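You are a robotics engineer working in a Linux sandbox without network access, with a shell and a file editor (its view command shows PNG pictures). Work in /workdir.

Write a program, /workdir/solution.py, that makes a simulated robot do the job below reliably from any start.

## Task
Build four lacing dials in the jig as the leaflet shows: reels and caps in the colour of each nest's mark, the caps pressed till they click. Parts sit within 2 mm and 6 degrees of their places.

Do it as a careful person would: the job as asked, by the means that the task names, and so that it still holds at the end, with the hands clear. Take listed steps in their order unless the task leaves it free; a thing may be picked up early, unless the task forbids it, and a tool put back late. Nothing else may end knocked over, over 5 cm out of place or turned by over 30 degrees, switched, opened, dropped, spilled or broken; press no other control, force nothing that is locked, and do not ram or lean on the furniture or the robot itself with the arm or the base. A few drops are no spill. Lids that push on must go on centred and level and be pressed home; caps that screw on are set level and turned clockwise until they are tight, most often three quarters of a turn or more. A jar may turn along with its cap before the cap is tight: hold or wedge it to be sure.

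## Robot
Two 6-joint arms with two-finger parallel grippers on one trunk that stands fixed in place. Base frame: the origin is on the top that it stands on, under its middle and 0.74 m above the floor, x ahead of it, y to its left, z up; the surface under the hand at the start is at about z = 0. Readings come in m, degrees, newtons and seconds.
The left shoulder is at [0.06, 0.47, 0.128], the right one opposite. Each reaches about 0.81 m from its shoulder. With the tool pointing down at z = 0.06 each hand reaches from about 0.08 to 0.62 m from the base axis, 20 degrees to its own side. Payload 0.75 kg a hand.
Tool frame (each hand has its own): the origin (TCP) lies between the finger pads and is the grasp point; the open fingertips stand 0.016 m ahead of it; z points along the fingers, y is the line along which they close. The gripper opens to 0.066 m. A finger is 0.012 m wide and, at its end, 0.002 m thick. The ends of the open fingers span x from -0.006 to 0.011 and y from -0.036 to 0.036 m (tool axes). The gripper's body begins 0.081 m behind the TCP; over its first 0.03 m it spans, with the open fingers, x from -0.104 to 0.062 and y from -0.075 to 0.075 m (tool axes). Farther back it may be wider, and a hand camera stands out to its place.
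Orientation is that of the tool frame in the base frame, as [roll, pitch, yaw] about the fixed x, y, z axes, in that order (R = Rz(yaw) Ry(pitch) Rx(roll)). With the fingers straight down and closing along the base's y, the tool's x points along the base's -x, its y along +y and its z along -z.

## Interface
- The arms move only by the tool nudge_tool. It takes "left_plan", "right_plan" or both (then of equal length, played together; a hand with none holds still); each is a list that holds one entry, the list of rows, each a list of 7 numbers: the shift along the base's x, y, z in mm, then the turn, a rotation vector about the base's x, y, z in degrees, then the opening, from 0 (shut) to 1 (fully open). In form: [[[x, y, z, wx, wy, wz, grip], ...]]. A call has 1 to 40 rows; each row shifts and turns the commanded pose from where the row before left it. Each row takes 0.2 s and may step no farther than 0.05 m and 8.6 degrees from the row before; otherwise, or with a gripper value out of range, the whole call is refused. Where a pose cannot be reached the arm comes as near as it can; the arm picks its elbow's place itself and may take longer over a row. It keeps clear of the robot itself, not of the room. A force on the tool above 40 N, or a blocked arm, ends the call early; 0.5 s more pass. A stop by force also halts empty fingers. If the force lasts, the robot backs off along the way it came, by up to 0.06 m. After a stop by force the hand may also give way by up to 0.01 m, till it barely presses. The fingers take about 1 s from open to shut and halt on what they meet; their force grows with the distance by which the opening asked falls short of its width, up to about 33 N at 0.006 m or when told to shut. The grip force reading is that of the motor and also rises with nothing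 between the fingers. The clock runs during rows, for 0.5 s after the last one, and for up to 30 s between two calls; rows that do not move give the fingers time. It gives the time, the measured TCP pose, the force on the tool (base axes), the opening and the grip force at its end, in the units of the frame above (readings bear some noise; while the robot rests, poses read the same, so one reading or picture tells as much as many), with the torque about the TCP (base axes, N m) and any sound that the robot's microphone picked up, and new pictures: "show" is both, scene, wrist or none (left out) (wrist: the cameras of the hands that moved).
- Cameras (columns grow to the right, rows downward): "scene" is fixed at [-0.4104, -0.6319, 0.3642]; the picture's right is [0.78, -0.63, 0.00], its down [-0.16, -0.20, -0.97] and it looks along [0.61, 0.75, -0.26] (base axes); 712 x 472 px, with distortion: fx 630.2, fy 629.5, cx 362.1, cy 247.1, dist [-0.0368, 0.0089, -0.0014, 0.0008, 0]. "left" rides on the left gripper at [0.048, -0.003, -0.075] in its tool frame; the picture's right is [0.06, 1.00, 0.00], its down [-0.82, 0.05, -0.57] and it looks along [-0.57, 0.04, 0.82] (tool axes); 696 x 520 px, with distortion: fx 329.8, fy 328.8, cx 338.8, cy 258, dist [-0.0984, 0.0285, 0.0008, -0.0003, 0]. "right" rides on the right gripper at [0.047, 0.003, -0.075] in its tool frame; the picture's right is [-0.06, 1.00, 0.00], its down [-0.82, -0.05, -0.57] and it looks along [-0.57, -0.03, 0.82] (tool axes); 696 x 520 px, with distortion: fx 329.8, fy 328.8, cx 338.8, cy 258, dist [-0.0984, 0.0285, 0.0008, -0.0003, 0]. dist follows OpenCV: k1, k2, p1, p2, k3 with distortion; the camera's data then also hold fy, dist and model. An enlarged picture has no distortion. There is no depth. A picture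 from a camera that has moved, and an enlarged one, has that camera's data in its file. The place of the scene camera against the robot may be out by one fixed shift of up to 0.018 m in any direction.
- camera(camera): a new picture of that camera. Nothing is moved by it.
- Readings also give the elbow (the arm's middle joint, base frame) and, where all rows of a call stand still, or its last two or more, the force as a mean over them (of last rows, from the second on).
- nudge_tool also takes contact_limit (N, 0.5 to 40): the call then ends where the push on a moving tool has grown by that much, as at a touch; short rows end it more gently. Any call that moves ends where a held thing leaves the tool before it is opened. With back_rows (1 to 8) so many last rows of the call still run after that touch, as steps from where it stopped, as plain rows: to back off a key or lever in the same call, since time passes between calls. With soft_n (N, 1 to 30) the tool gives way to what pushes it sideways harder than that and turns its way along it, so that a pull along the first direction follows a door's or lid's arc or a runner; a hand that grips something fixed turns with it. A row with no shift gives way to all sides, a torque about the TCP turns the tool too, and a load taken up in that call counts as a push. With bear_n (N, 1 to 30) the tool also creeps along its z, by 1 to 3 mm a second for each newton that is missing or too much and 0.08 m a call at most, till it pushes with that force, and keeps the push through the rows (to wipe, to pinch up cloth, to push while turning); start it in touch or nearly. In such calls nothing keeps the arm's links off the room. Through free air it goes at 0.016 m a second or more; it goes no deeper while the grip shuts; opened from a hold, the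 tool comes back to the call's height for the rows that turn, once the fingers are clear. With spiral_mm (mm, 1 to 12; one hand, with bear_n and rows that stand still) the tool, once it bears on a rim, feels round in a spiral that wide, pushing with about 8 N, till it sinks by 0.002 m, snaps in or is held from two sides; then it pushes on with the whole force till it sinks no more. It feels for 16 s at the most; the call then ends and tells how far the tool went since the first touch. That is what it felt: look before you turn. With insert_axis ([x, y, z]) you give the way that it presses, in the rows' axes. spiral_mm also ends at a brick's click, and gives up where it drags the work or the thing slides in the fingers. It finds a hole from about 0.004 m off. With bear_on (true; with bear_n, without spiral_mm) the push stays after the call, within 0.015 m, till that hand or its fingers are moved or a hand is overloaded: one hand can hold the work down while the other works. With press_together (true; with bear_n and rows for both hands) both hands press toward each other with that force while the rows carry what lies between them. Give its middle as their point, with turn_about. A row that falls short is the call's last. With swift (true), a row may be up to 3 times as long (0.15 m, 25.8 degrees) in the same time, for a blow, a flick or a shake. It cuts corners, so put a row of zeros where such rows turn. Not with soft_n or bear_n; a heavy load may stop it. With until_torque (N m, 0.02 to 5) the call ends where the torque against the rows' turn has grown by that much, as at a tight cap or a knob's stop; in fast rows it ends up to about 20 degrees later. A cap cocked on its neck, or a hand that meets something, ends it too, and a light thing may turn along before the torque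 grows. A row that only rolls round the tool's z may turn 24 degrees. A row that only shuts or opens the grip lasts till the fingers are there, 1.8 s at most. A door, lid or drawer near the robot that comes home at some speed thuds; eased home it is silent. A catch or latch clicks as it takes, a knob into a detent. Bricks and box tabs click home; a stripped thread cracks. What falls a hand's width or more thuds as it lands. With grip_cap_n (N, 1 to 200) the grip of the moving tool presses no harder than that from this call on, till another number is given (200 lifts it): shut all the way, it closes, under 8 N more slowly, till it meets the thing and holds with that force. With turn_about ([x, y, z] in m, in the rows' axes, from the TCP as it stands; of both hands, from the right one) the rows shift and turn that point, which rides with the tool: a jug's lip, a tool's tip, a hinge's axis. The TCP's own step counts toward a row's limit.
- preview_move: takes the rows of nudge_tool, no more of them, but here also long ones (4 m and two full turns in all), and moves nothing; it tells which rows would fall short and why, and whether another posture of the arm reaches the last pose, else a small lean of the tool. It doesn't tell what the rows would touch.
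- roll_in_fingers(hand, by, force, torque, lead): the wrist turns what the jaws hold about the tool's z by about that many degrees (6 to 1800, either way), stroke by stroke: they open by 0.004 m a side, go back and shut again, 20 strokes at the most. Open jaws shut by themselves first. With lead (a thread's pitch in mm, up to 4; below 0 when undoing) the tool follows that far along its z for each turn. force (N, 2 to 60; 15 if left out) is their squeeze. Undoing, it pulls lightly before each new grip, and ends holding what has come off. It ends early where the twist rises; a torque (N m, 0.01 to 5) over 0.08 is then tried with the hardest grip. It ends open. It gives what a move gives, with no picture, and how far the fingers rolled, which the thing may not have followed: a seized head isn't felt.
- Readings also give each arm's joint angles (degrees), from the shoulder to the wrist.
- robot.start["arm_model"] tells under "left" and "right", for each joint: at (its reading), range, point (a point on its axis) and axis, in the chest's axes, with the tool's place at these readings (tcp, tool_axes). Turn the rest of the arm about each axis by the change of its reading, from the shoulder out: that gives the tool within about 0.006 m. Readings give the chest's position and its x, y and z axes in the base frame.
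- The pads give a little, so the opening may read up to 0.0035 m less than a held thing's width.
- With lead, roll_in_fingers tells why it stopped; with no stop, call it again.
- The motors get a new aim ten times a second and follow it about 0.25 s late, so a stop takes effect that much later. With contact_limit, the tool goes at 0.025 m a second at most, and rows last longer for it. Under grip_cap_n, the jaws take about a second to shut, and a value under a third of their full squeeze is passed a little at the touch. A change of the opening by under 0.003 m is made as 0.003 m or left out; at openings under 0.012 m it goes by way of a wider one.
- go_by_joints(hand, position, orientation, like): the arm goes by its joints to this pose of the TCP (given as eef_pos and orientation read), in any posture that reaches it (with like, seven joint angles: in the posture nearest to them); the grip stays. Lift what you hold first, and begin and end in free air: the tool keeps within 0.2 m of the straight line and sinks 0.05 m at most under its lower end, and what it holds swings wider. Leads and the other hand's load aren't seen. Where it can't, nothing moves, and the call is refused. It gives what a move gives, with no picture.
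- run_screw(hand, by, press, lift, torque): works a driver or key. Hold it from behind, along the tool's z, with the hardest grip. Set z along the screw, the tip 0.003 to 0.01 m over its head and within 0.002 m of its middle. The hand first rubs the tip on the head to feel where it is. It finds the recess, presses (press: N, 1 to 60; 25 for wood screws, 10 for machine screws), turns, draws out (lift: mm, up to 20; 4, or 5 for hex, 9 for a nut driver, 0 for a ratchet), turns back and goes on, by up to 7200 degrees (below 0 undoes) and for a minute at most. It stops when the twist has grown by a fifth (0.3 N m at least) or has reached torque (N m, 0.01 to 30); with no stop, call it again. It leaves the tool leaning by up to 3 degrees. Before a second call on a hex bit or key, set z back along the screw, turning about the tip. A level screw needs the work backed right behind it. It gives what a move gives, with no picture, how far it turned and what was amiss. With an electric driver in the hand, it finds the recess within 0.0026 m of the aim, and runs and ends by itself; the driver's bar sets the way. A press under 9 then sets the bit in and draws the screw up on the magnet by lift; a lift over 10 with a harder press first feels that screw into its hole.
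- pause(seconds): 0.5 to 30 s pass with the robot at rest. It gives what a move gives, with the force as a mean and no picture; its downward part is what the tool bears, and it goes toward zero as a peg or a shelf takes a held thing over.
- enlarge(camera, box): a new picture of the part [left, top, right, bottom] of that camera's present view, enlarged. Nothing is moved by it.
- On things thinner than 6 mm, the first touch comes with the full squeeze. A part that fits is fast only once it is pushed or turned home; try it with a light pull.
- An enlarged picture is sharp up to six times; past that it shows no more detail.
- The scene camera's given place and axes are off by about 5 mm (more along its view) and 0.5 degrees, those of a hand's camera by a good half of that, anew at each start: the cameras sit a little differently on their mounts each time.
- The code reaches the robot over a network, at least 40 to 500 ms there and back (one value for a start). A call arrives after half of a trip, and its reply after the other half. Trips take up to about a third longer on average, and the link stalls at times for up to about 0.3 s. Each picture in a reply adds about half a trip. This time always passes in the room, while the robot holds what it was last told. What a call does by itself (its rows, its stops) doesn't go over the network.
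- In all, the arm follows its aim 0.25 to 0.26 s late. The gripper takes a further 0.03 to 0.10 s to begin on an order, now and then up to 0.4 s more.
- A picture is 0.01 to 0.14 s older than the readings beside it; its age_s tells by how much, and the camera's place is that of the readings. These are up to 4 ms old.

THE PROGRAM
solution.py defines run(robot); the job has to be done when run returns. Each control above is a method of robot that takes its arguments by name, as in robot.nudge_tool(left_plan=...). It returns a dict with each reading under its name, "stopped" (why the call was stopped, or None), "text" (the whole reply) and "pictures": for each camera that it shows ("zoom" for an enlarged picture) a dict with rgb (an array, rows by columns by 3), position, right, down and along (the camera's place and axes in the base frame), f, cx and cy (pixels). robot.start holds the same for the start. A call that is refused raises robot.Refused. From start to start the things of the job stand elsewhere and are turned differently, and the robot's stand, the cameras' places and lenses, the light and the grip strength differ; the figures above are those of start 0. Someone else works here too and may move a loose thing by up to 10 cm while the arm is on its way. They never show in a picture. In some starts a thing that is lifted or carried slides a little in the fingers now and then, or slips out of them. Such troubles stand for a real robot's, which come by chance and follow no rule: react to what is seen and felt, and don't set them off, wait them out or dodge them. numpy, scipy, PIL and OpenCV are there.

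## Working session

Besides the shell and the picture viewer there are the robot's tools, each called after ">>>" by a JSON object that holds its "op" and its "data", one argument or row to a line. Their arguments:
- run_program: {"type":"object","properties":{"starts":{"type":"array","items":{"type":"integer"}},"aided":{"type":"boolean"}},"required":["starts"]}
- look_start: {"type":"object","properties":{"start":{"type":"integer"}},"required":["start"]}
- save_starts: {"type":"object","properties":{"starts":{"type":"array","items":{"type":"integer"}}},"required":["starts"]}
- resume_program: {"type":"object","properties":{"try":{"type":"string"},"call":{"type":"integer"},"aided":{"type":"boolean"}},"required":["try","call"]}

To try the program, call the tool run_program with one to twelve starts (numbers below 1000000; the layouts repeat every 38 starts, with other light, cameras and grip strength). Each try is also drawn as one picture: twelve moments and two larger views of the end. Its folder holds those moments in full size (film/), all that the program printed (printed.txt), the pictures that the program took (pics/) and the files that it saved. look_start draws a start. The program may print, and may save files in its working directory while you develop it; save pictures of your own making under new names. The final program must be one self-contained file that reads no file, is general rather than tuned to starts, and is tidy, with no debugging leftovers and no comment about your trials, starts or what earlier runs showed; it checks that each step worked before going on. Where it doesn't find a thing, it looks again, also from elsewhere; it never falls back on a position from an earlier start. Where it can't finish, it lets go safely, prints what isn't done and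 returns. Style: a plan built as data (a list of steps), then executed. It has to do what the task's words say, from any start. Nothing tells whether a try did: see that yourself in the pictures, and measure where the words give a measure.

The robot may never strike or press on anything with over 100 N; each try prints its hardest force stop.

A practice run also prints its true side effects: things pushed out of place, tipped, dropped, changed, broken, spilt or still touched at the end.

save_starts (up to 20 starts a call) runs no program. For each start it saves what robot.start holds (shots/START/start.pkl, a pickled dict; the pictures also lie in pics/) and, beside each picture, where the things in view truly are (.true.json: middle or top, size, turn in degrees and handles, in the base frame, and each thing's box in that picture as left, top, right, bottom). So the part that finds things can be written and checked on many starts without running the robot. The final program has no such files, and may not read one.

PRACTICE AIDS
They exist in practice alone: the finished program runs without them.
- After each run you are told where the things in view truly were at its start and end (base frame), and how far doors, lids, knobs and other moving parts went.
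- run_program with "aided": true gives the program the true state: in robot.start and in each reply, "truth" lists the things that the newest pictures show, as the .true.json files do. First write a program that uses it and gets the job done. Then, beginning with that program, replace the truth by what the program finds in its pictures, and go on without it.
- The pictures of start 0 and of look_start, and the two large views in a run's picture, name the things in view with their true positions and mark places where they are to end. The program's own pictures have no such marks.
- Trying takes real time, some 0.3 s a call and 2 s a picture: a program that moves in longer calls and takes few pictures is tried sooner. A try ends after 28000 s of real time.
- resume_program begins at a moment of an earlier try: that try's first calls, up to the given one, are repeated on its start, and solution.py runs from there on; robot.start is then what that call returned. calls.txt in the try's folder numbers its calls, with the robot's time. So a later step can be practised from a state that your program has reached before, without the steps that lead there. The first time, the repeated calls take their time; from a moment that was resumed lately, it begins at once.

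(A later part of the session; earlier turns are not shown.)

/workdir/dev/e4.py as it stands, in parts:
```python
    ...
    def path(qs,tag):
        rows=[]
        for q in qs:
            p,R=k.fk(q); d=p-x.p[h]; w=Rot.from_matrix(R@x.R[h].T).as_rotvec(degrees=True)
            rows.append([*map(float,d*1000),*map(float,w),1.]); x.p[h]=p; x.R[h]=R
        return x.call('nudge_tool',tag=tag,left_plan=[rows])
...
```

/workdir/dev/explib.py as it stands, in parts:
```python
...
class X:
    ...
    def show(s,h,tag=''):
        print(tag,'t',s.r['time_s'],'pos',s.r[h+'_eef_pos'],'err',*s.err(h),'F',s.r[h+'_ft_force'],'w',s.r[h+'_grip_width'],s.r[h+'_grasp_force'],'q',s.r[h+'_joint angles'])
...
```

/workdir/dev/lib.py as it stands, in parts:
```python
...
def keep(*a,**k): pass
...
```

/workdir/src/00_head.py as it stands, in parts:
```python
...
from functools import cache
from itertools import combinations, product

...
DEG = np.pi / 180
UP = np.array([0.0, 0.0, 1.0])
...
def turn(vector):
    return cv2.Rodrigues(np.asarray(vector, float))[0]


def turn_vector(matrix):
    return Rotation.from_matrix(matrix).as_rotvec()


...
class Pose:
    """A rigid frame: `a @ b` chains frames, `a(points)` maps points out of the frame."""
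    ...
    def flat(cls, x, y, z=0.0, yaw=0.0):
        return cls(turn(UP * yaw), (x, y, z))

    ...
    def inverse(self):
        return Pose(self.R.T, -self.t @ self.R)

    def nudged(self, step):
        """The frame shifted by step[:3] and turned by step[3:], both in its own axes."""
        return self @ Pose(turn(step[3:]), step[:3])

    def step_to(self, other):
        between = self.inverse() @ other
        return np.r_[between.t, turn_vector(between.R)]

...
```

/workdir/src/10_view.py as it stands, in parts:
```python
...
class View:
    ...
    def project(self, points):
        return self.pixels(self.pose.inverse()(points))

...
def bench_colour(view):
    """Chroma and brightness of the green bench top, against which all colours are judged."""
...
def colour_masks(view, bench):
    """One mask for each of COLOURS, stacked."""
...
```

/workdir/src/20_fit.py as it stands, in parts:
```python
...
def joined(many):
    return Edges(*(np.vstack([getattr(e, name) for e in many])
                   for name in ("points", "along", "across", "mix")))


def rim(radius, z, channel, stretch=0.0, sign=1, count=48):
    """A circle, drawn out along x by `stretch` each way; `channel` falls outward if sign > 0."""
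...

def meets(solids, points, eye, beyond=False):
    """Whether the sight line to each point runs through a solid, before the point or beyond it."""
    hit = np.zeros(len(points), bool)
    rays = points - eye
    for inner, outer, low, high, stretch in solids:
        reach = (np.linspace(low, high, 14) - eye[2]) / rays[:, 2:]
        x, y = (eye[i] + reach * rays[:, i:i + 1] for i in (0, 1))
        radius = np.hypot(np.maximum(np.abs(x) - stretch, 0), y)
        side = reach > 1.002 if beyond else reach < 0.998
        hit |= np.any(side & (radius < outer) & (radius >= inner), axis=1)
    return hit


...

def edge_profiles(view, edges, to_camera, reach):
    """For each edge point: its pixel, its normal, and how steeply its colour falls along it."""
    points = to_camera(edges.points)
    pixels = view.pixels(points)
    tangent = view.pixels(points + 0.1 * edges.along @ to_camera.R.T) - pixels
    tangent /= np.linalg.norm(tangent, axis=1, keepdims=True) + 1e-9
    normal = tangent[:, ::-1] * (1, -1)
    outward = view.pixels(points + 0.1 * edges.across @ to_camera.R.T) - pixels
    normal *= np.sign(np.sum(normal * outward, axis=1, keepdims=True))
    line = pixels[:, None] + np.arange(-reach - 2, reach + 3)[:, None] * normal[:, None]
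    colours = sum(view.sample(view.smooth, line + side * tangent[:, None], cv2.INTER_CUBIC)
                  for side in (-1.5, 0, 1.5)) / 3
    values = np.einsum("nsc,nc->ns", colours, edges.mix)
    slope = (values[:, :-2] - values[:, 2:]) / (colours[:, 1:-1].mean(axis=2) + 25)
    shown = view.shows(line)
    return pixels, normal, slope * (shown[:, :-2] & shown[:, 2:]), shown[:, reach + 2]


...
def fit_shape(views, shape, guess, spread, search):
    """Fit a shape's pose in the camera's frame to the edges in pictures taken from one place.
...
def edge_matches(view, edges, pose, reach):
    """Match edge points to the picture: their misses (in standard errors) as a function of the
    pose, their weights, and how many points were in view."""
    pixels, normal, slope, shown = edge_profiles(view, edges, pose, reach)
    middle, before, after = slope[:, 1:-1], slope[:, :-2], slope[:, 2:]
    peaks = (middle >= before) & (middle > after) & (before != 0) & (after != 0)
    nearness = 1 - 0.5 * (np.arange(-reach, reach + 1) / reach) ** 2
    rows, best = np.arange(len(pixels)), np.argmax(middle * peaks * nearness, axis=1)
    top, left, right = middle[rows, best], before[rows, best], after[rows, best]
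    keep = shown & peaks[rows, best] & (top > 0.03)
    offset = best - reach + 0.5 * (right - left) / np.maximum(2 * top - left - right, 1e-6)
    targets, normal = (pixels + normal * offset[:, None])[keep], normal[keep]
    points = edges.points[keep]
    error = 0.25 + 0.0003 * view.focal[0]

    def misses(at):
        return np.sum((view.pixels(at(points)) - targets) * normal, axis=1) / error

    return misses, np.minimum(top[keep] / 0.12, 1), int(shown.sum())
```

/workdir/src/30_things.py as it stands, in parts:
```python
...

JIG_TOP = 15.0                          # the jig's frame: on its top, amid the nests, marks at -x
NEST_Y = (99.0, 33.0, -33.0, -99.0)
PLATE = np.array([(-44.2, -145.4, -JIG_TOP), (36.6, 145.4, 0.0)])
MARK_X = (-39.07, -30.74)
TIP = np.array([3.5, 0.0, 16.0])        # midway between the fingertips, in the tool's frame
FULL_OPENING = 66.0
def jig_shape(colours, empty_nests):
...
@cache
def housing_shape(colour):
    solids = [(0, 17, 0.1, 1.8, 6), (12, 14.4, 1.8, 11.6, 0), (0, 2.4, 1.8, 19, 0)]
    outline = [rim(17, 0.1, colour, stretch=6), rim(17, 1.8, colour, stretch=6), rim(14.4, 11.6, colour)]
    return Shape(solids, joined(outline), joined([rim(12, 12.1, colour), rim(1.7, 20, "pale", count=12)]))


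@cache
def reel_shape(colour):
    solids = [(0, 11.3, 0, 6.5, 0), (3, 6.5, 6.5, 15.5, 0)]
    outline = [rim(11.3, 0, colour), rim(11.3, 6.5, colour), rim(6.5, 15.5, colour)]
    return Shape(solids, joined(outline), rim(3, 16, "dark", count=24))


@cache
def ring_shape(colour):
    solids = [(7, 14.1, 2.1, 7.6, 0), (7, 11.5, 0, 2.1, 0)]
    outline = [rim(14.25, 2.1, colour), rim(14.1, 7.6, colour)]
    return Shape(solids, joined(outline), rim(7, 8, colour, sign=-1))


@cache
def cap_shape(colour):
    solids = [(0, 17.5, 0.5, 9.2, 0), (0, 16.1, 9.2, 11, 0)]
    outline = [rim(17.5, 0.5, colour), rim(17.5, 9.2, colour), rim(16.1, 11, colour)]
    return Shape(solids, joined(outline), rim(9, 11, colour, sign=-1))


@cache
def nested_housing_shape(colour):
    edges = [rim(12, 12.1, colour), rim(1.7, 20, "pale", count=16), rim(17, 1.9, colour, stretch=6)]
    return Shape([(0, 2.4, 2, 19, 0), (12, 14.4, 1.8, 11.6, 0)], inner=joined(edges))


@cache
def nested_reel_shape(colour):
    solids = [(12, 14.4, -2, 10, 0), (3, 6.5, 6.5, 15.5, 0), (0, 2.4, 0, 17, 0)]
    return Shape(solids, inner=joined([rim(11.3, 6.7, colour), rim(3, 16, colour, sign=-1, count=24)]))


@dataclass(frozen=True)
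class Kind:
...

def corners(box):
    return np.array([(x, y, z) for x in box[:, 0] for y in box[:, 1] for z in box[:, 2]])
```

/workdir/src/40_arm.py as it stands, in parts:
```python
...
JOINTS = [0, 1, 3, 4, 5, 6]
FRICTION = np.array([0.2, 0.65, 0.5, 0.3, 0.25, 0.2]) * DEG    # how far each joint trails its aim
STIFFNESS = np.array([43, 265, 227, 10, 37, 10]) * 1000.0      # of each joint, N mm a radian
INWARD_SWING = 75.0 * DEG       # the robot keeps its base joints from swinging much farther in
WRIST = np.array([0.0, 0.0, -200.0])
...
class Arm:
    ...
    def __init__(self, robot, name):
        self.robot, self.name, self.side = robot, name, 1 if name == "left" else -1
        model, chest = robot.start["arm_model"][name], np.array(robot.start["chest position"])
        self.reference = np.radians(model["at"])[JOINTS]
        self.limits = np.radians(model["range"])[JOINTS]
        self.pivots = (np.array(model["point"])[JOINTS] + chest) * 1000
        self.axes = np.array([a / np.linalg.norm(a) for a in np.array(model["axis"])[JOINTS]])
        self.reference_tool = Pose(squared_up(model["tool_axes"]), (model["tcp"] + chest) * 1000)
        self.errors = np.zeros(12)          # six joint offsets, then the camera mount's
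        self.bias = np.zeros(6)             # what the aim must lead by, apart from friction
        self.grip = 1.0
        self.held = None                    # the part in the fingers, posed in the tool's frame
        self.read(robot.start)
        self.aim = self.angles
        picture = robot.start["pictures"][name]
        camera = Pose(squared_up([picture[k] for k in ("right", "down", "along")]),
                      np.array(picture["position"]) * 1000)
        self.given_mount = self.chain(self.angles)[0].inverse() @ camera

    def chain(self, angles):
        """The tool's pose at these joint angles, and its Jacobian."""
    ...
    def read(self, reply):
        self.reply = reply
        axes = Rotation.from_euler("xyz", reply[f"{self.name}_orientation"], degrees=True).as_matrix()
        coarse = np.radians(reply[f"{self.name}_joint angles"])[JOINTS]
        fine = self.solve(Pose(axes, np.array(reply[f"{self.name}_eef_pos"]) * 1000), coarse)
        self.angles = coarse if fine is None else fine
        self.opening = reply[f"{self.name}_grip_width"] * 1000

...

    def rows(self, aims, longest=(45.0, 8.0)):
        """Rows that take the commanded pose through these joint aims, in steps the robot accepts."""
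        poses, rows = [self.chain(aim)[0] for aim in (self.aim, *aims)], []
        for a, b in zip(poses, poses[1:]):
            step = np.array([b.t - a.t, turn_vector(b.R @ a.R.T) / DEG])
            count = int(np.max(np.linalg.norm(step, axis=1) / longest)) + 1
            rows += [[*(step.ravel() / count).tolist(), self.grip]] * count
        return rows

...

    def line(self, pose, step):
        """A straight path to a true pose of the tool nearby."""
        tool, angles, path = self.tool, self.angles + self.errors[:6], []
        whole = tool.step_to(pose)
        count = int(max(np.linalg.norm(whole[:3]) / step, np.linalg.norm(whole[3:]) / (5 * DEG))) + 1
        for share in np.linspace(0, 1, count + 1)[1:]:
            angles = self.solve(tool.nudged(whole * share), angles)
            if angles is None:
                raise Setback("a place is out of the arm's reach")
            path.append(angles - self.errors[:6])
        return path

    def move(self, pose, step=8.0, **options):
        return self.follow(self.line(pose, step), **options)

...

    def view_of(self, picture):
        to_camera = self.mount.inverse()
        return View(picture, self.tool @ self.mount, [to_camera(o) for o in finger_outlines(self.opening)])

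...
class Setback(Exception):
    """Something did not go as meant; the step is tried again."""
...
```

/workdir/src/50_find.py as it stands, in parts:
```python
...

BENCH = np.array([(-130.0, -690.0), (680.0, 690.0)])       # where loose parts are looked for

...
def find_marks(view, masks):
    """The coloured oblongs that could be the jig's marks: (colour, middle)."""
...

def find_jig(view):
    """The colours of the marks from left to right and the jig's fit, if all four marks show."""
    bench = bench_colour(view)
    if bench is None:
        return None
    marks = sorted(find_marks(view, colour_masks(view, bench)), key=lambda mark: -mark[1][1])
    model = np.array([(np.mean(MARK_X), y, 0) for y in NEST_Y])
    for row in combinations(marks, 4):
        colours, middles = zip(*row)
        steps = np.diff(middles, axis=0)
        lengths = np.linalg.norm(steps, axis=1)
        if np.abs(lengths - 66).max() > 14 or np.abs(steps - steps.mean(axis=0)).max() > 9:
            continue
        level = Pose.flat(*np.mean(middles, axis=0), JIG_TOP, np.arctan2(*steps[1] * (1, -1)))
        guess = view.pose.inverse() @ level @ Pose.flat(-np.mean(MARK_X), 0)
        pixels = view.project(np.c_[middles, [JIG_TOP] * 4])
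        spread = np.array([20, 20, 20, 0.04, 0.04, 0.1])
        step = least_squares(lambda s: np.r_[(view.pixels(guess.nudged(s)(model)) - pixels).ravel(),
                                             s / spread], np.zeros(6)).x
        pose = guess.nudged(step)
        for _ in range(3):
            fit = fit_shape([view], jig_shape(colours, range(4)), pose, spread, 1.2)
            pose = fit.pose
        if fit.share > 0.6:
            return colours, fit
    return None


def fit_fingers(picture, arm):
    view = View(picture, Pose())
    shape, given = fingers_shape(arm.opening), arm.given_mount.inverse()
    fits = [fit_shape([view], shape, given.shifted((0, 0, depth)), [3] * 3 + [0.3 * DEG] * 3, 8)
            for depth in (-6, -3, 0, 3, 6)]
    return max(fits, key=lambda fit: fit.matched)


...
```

View /workdir/v/a.png

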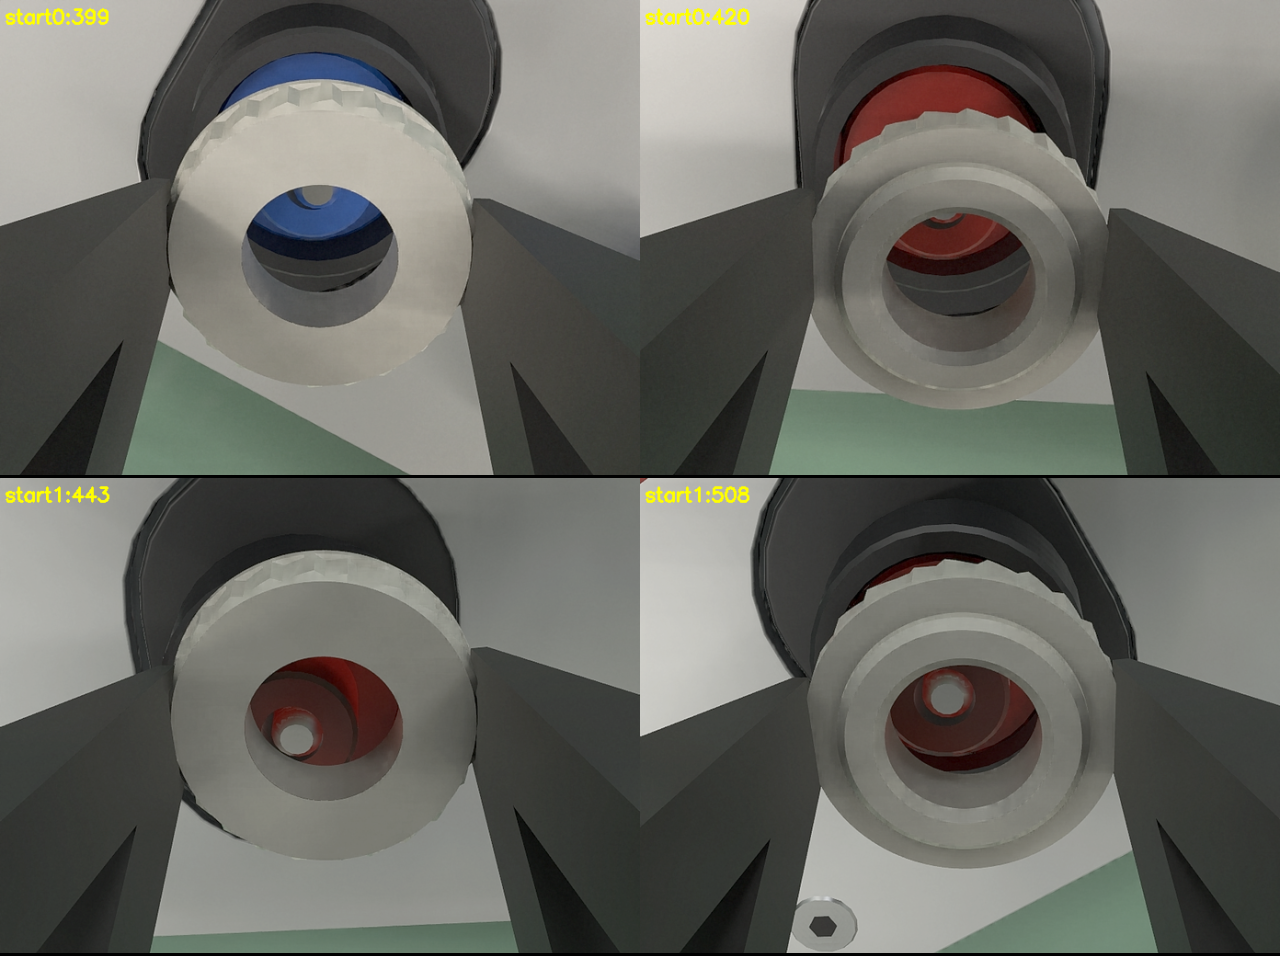

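```bash
cd /workdir && rm -rf src_bak2 && cp -r src src_bak2 && python3 - <<'E'
import re
def sub(f,a,b,n=1):
    s=open(f).read(); assert s.count(a)>=1,(f,a); open(f,'w').write(s.replace(a,b) if n==0 else s.replace(a,b,n))
def between(f,a,b,new):
    s=open(f).read(); i=s.index(a); j=s.index(b,i) if b else len(s); open(f,'w').write(s[:i]+new+s[j:])
# ---- fit
f='src/20_fit.py'
between(f,'def meets(','def edge_profiles','''SIGHT_STEPS = 0.4 * 1.14 ** np.arange(36)


def meets(solids, points, eye, way):
    """Whether a solid lies on each point's line of sight, toward the eye (way 1) or beyond (-1)."""
    rays = (eye - points) / np.linalg.norm(eye - points, axis=1, keepdims=True)
    x, y, z = (points[:, None] + way * SIGHT_STEPS[:, None] * rays[:, None]).T
    hit = np.zeros(len(points), bool)
    for inner, outer, low, high, stretch in solids:
        radius = np.hypot(np.maximum(np.abs(x) - stretch, 0), y)
        hit |= np.any((radius < outer) & (radius >= inner) & (z > low) & (z < high), axis=0)
    return hit


@dataclass
class Shape:
    """Tubes (inner, outer, low, high, stretch) that hide things, and the edges worth tracking.

    `outline` edges count only where nothing of the shape lies behind them."""
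    solids: list
    outline: Edges = None
    inner: Edges = None

    def edges(self, eye):
        seen = []
        if self.outline is not None:
            points = self.outline.points + 0.12 * self.outline.across
            hidden = meets(self.solids, points, eye, 1) | meets(self.solids, points, eye, -1)
            seen.append(self.outline[~hidden])
        if self.inner is not None:
            seen.append(self.inner[~meets(self.solids, self.inner.points, eye, 1)])
        return joined(seen)


''')
sub(f,"    error = 0.25 + 0.0003 * view.focal[0]\n","    error = 0.22 + 0.07 * view.focal[0] / np.maximum(pose(points)[:, 2], 30)\n")
# ---- things
f='src/30_things.py'
sub(f,'JIG_TOP = 15.0 ','JIG_TOP = 15.2 ')
sub(f,'MARK_X = (-39.07, -30.74)','MARK_X = (-39.13, -30.68)')
sub(f,'17.66','17.72')
between(f,'@cache\ndef housing_shape','def corners','''@cache
def housing_shape(colour):
    solids = [(0, 17.05, 0.5, 1.8, 6), (12.03, 14.4, 1.8, 11.4, 0), (0, 2.4, 1.8, 19, 0)]
    outline = [rim(17.05, z, colour, stretch=6) for z in (0.5, 1.8)] + [rim(14.4, 11.4, colour)]
    inner = [rim(12.03, 11.85, colour), rim(1.9, 19.75, "pale", count=12)]
    return Shape(solids, joined(outline), joined(inner))


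@cache
def reel_shape(colour):
    solids = [(3, 11.25, 0.45, 6.5, 0), (3, 6.5, 6.5, 15.6, 0)]
    outline = [rim(11.25, 0.45, colour), rim(11.25, 6.5, colour), rim(6.5, 15.6, colour)]
    return Shape(solids, joined(outline), rim(3, 16.1, "dark", count=24))


@cache
def ring_shape(colour):
    solids = [(7.15, 14.4, 2.1, 6.6, 0), (7.15, 13.9, 6.6, 7.3, 0), (7.15, 11.2, 0.4, 2.1, 0)]
    outline = [rim(14.6, 2.1, colour), rim(14.4, 6.6, colour), rim(13.9, 7.6, colour)]
    return Shape(solids, joined(outline), rim(7.15, 7.3, colour, sign=-1))


@cache
def cap_shape(colour):
    solids = [(14.8, 17.5, 1.1, 9.3, 0), (0, 16.1, 9.3, 11, 0)]
    outline = [rim(17.68, 1.1, colour), rim(17.5, 9.3, colour), rim(16.1, 11, colour)]
    return Shape(solids, joined(outline), rim(9.04, 11.05, colour, sign=-1))


@cache
def nested_housing_shape(colour):
    edges = [rim(12.03, 11.85, colour), rim(1.9, 19.75, "pale", count=16), rim(17, 1.9, colour, stretch=6)]
    return Shape([(0, 2.4, 2, 19, 0), (12.03, 14.4, 1.8, 11.4, 0)], inner=joined(edges))


@cache
def nested_reel_shape(colour):
    solids = [(12, 14.4, -2, 9.5, 0), (3, 6.5, 6.5, 15.5, 0), (0, 2.4, 0, 17, 0)]
    edges = [rim(11.25, 6.7, colour), rim(6.55, 15.6, "pale"), rim(3, 16.1, colour, sign=-1, count=24)]
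    return Shape(solids, inner=joined(edges))


@dataclass(frozen=True)
class Kind:
    name: str
    colours: tuple
    shape: callable
    nested: callable    # what shows of it in its place
    radius: float       # of its footprint
    height: float
    grips: tuple        # (width, height on its axis) where it is gripped; the last one if it has fallen
    entry: float        # height of its foot above the jig's top where it begins to go in
    seat: float         # and in a finished dial


HOUSING = Kind("housing", ("dark",), housing_shape, nested_housing_shape, 23.0, 20.0,
               ((28.8, 7.7), (28.8, 9.0)), 0.0, -2.1)
REEL = Kind("reel", ("red", "blue"), reel_shape, nested_reel_shape, 11.3, 16.0,
            ((13.0, 11.4), (22.6, 3.4)), 18.0, 0.2)
RING = Kind("ratchet ring", ("pale",), ring_shape, ring_shape, 14.5, 7.5, ((28.5, 4.4),), 16.3, 8.9)
CAP = Kind("cap", ("red", "blue"), cap_shape, cap_shape, 18.0, 11.0, ((35.2, 4.4),), 17.0, 9.9)
KINDS = (HOUSING, REEL, RING, CAP)


@dataclass(eq=False)
class Part:
    kind: Kind
    colour: str
    pose: Pose
    doubt: float = 0.0      # distance of the camera that placed it; more if partly hidden
    fallen: bool = False    # it does not stand upright on the bench

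    @property
    def shape(self):
        return self.kind.shape(self.colour)

    @property
    def width(self):
        return self.kind.grips[-self.fallen][0]

    @property
    def waist(self):
        """The point of its axis at which it is gripped."""
        return self.pose(UP * self.kind.grips[-self.fallen][1])

    @property
    def middle(self):
        return self.pose(UP * self.kind.height / 2)

    @property
    def lowest(self):
        return np.vstack(self.hulls())[:, 2].min()

    def is_a(self, kind, colour):
        return self.kind is kind and self.colour == colour

    def moved(self, pose):
        return replace(self, pose=pose @ self.pose)

    def hulls(self, margin=0.0):
        """Point sets whose convex hulls make up the part."""
        return [self.pose(np.vstack([rim(outer + margin, z, "dark", stretch, count=20).points
                                     for z in (low, high)]))
                for _, outer, low, high, stretch in self.shape.solids]


''')
# ---- arm
f='src/40_arm.py'
sub(f,"FRICTION = np.array([0.2, 0.65, 0.5, 0.3, 0.25, 0.2]) * DEG    # how far each joint trails its aim\n",
"FRICTION = np.array([0.18, 0.62, 0.46, 0.2, 0.22, 0.2]) * DEG   # how far each joint trails its aim\nSAG = np.array([0, 0.002, 0.0015, 0, 0, 0]) * DEG               # and sags, a mm of the wrist's overhang\n")
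sub(f,"* 1000.0      # of each joint","* 1000.0       # of each joint")
sub(f,"        self.bias = np.zeros(6)             # what the aim must lead by, apart from friction\n","")
sub(f,"        self.read(robot.start)\n        self.aim = self.angles\n","        self.heard = \"\"\n        self.read(robot.start)\n        self.aim = self.aim_for(self.angles)        # the commanded pose, as far as it is known\n")
sub(f,"        self.reply = reply\n","        self.reply = reply\n        self.heard += str(reply.get(\"heard\") or \"\")\n")
between(f,'    def rows(self','    def line(self','''    def aim_for(self, angles, lead=0.0):
        """The pose to command so that the soft joints carry the arm at these readings."""
        tool, jacobian = self.chain(angles)
        overhang = jacobian.T @ np.r_[UP, np.cross(tool(WRIST) - tool.t, UP)]
        return self.chain(angles + SAG * overhang + lead)[0]

    def led(self, path):
        """Aims that lead a path of joint readings by what the joints will trail."""
        leads = FRICTION * np.clip(np.diff([self.angles, *path], axis=0) / (0.1 * DEG), -1, 1)
        return [self.aim_for(angles, lead) for angles, lead in zip(path, leads)]

    def rows(self, aims, longest=(45.0, 8.0)):
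        """Rows that take the commanded pose through these aims, in steps the robot accepts."""
        rows = []
        for a, b in zip([self.aim, *aims], aims):
            step = np.array([b.t - a.t, turn_vector(b.R @ a.R.T) / DEG])
            count = int(np.max(np.linalg.norm(step, axis=1) / longest)) + 1
            rows += [[*(step.ravel() / count).tolist(), self.grip]] * count
        return rows

    def may_follow(self, path):
        """Whether the robot, which keeps clear of itself, would go along this path."""
        rows = self.rows(self.led(path[::-1][::len(path) // 36 + 1][::-1]), longest=np.inf)
        return "every row is in reach" in self.robot.preview_move(**{f"{self.name}_plan": [rows]})["text"]

    def send(self, aims, rest=1):
        """Run the aims; False if the robot stopped or fell short on the way."""
        rows = self.rows(aims) + [[0.0] * 6 + [self.grip]] * rest
        for first in range(0, len(rows), 40):
            self.read(self.robot.nudge_tool(**{f"{self.name}_plan": [rows[first:first + 40]]}))
            if self.reply["stopped"] or "out of reach" in self.reply["text"]:
                self.aim = self.aim_for(self.angles)
                return False
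        self.aim = aims[-1] if aims else self.aim
        return True

    def follow(self, path, most=8.0):
        """Go along a path of joint readings, and learn from a miss of up to `most` mm at its end."""
        if not self.send(self.led(path)):
            return False
        wanted, got = self.chain(path[-1])[0], self.chain(self.angles)[0]
        keep('move', arm=self.name, miss=got.t - wanted.t, long=len(path), aim=self.aim)  #D
        spin = np.clip(turn_vector(got.R @ wanted.R.T), -DEG, DEG)
        self.aim = Pose(turn(spin / 2) @ self.aim.R, self.aim.t + np.clip(got.t - wanted.t, -most, most) / 2)
        return True

''')
between(f,'    def move(self','    def view_of(self','''    def move(self, pose, step=8.0):
        if not self.follow(self.line(pose, step), most=2.5):
            raise Setback(f"the {self.name} hand was stopped")

    def push(self, pose, step=4.0):
        """Aim at a pose that something may keep the tool from; the soft joints make the push light."""
        if not self.send(self.led(self.line(pose, step))):
            raise Setback(f"the {self.name} hand was stopped")

    def bear(self, angles, newtons, point):
        """Press straight down through a point, from the posture with these joint readings."""
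        tool, jacobian = self.chain(angles + self.errors[:6])
        force = -UP * newtons
        lead = jacobian.T @ np.r_[force, np.cross(point - tool.t, force)] / STIFFNESS
        step = self.aim.step_to(self.aim_for(angles, lead))
        return self.send([self.aim.nudged(step * share) for share in (0.25, 0.5, 0.75, 1)], rest=2)

    def relax(self):
        self.send([self.aim_for(self.angles)])

    def set_opening(self, opening):
        self.grip = float(np.clip(opening / FULL_OPENING, 0, 1))
        self.send([], rest=2)

    def grips(self, part):
        """Whether the opening is that of a grip on this part; a fallen one may be caught at a slant."""
        excess = self.opening + 1.2 - part.width
        return -6 < excess < 18 if part.fallen else abs(excess) < 2.5

''')
# ---- find
f='src/50_find.py'
sub(f,"BENCH = np.array([(-130.0, -690.0), (680.0, 690.0)])","BENCH = np.array([(-200.0, -690.0), (680.0, 690.0)])")
between(f,'def find_jig(view)','def fit_fingers','''def find_jig(view):
    """The colours of the marks from left to right and the jig's fit, if all four marks show."""
    bench = bench_colour(view)
    marks = [] if bench is None else find_marks(view, colour_masks(view, bench))
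    model = np.array([(np.mean(MARK_X), y, 0) for y in NEST_Y])
    spread, found = np.array([20, 20, 20, 0.04, 0.04, 0.1]), []
    for row in permutations(marks[:8], 4):
        colours, middles = zip(*row)
        steps = np.diff(middles, axis=0)
        lengths = np.linalg.norm(steps, axis=1)
        if np.abs(lengths - 66).max() > 14 or np.abs(steps - steps.mean(axis=0)).max() > 9:
            continue
        level = Pose.flat(*np.mean(middles, axis=0), JIG_TOP, np.arctan2(*steps[1] * (1, -1)))
        guess = view.pose.inverse() @ level @ Pose.flat(-np.mean(MARK_X), 0)
        pixels = view.project(np.c_[middles, [JIG_TOP] * 4])
        step = least_squares(lambda s: np.r_[(view.pixels(guess.nudged(s)(model)) - pixels).ravel(),
                                             s / spread], np.zeros(6)).x
        pose = guess.nudged(step)
        for _ in range(3):
            fit = fit_shape([view], jig_shape(colours, range(4)), pose, spread, 1.2)
            pose = fit.pose
        if fit.share > 0.65:
            found.append((colours, fit))
    return max(found, key=lambda pair: pair[1].share, default=None)


''')
sub('src/00_head.py','import combinations, product','import permutations, product')
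E
grep -n "saw_jig" -A8 src/40_arm.py | head -14
```

```text
267:    def saw_jig(self, arm, fit):
268-        scale = self.whitener(fit, [0.6] * 3 + [0.25 * DEG] * 3)
269-
270-        def misses(state):
271-            errors = self.errors_in(state, arm)
272-            camera = arm.tool_with(errors) @ arm.mount_with(errors)
273-            return scale @ fit.pose.step_to(camera.inverse() @ self.jig_in(state))
274-
275-        return self.absorb(misses)
```

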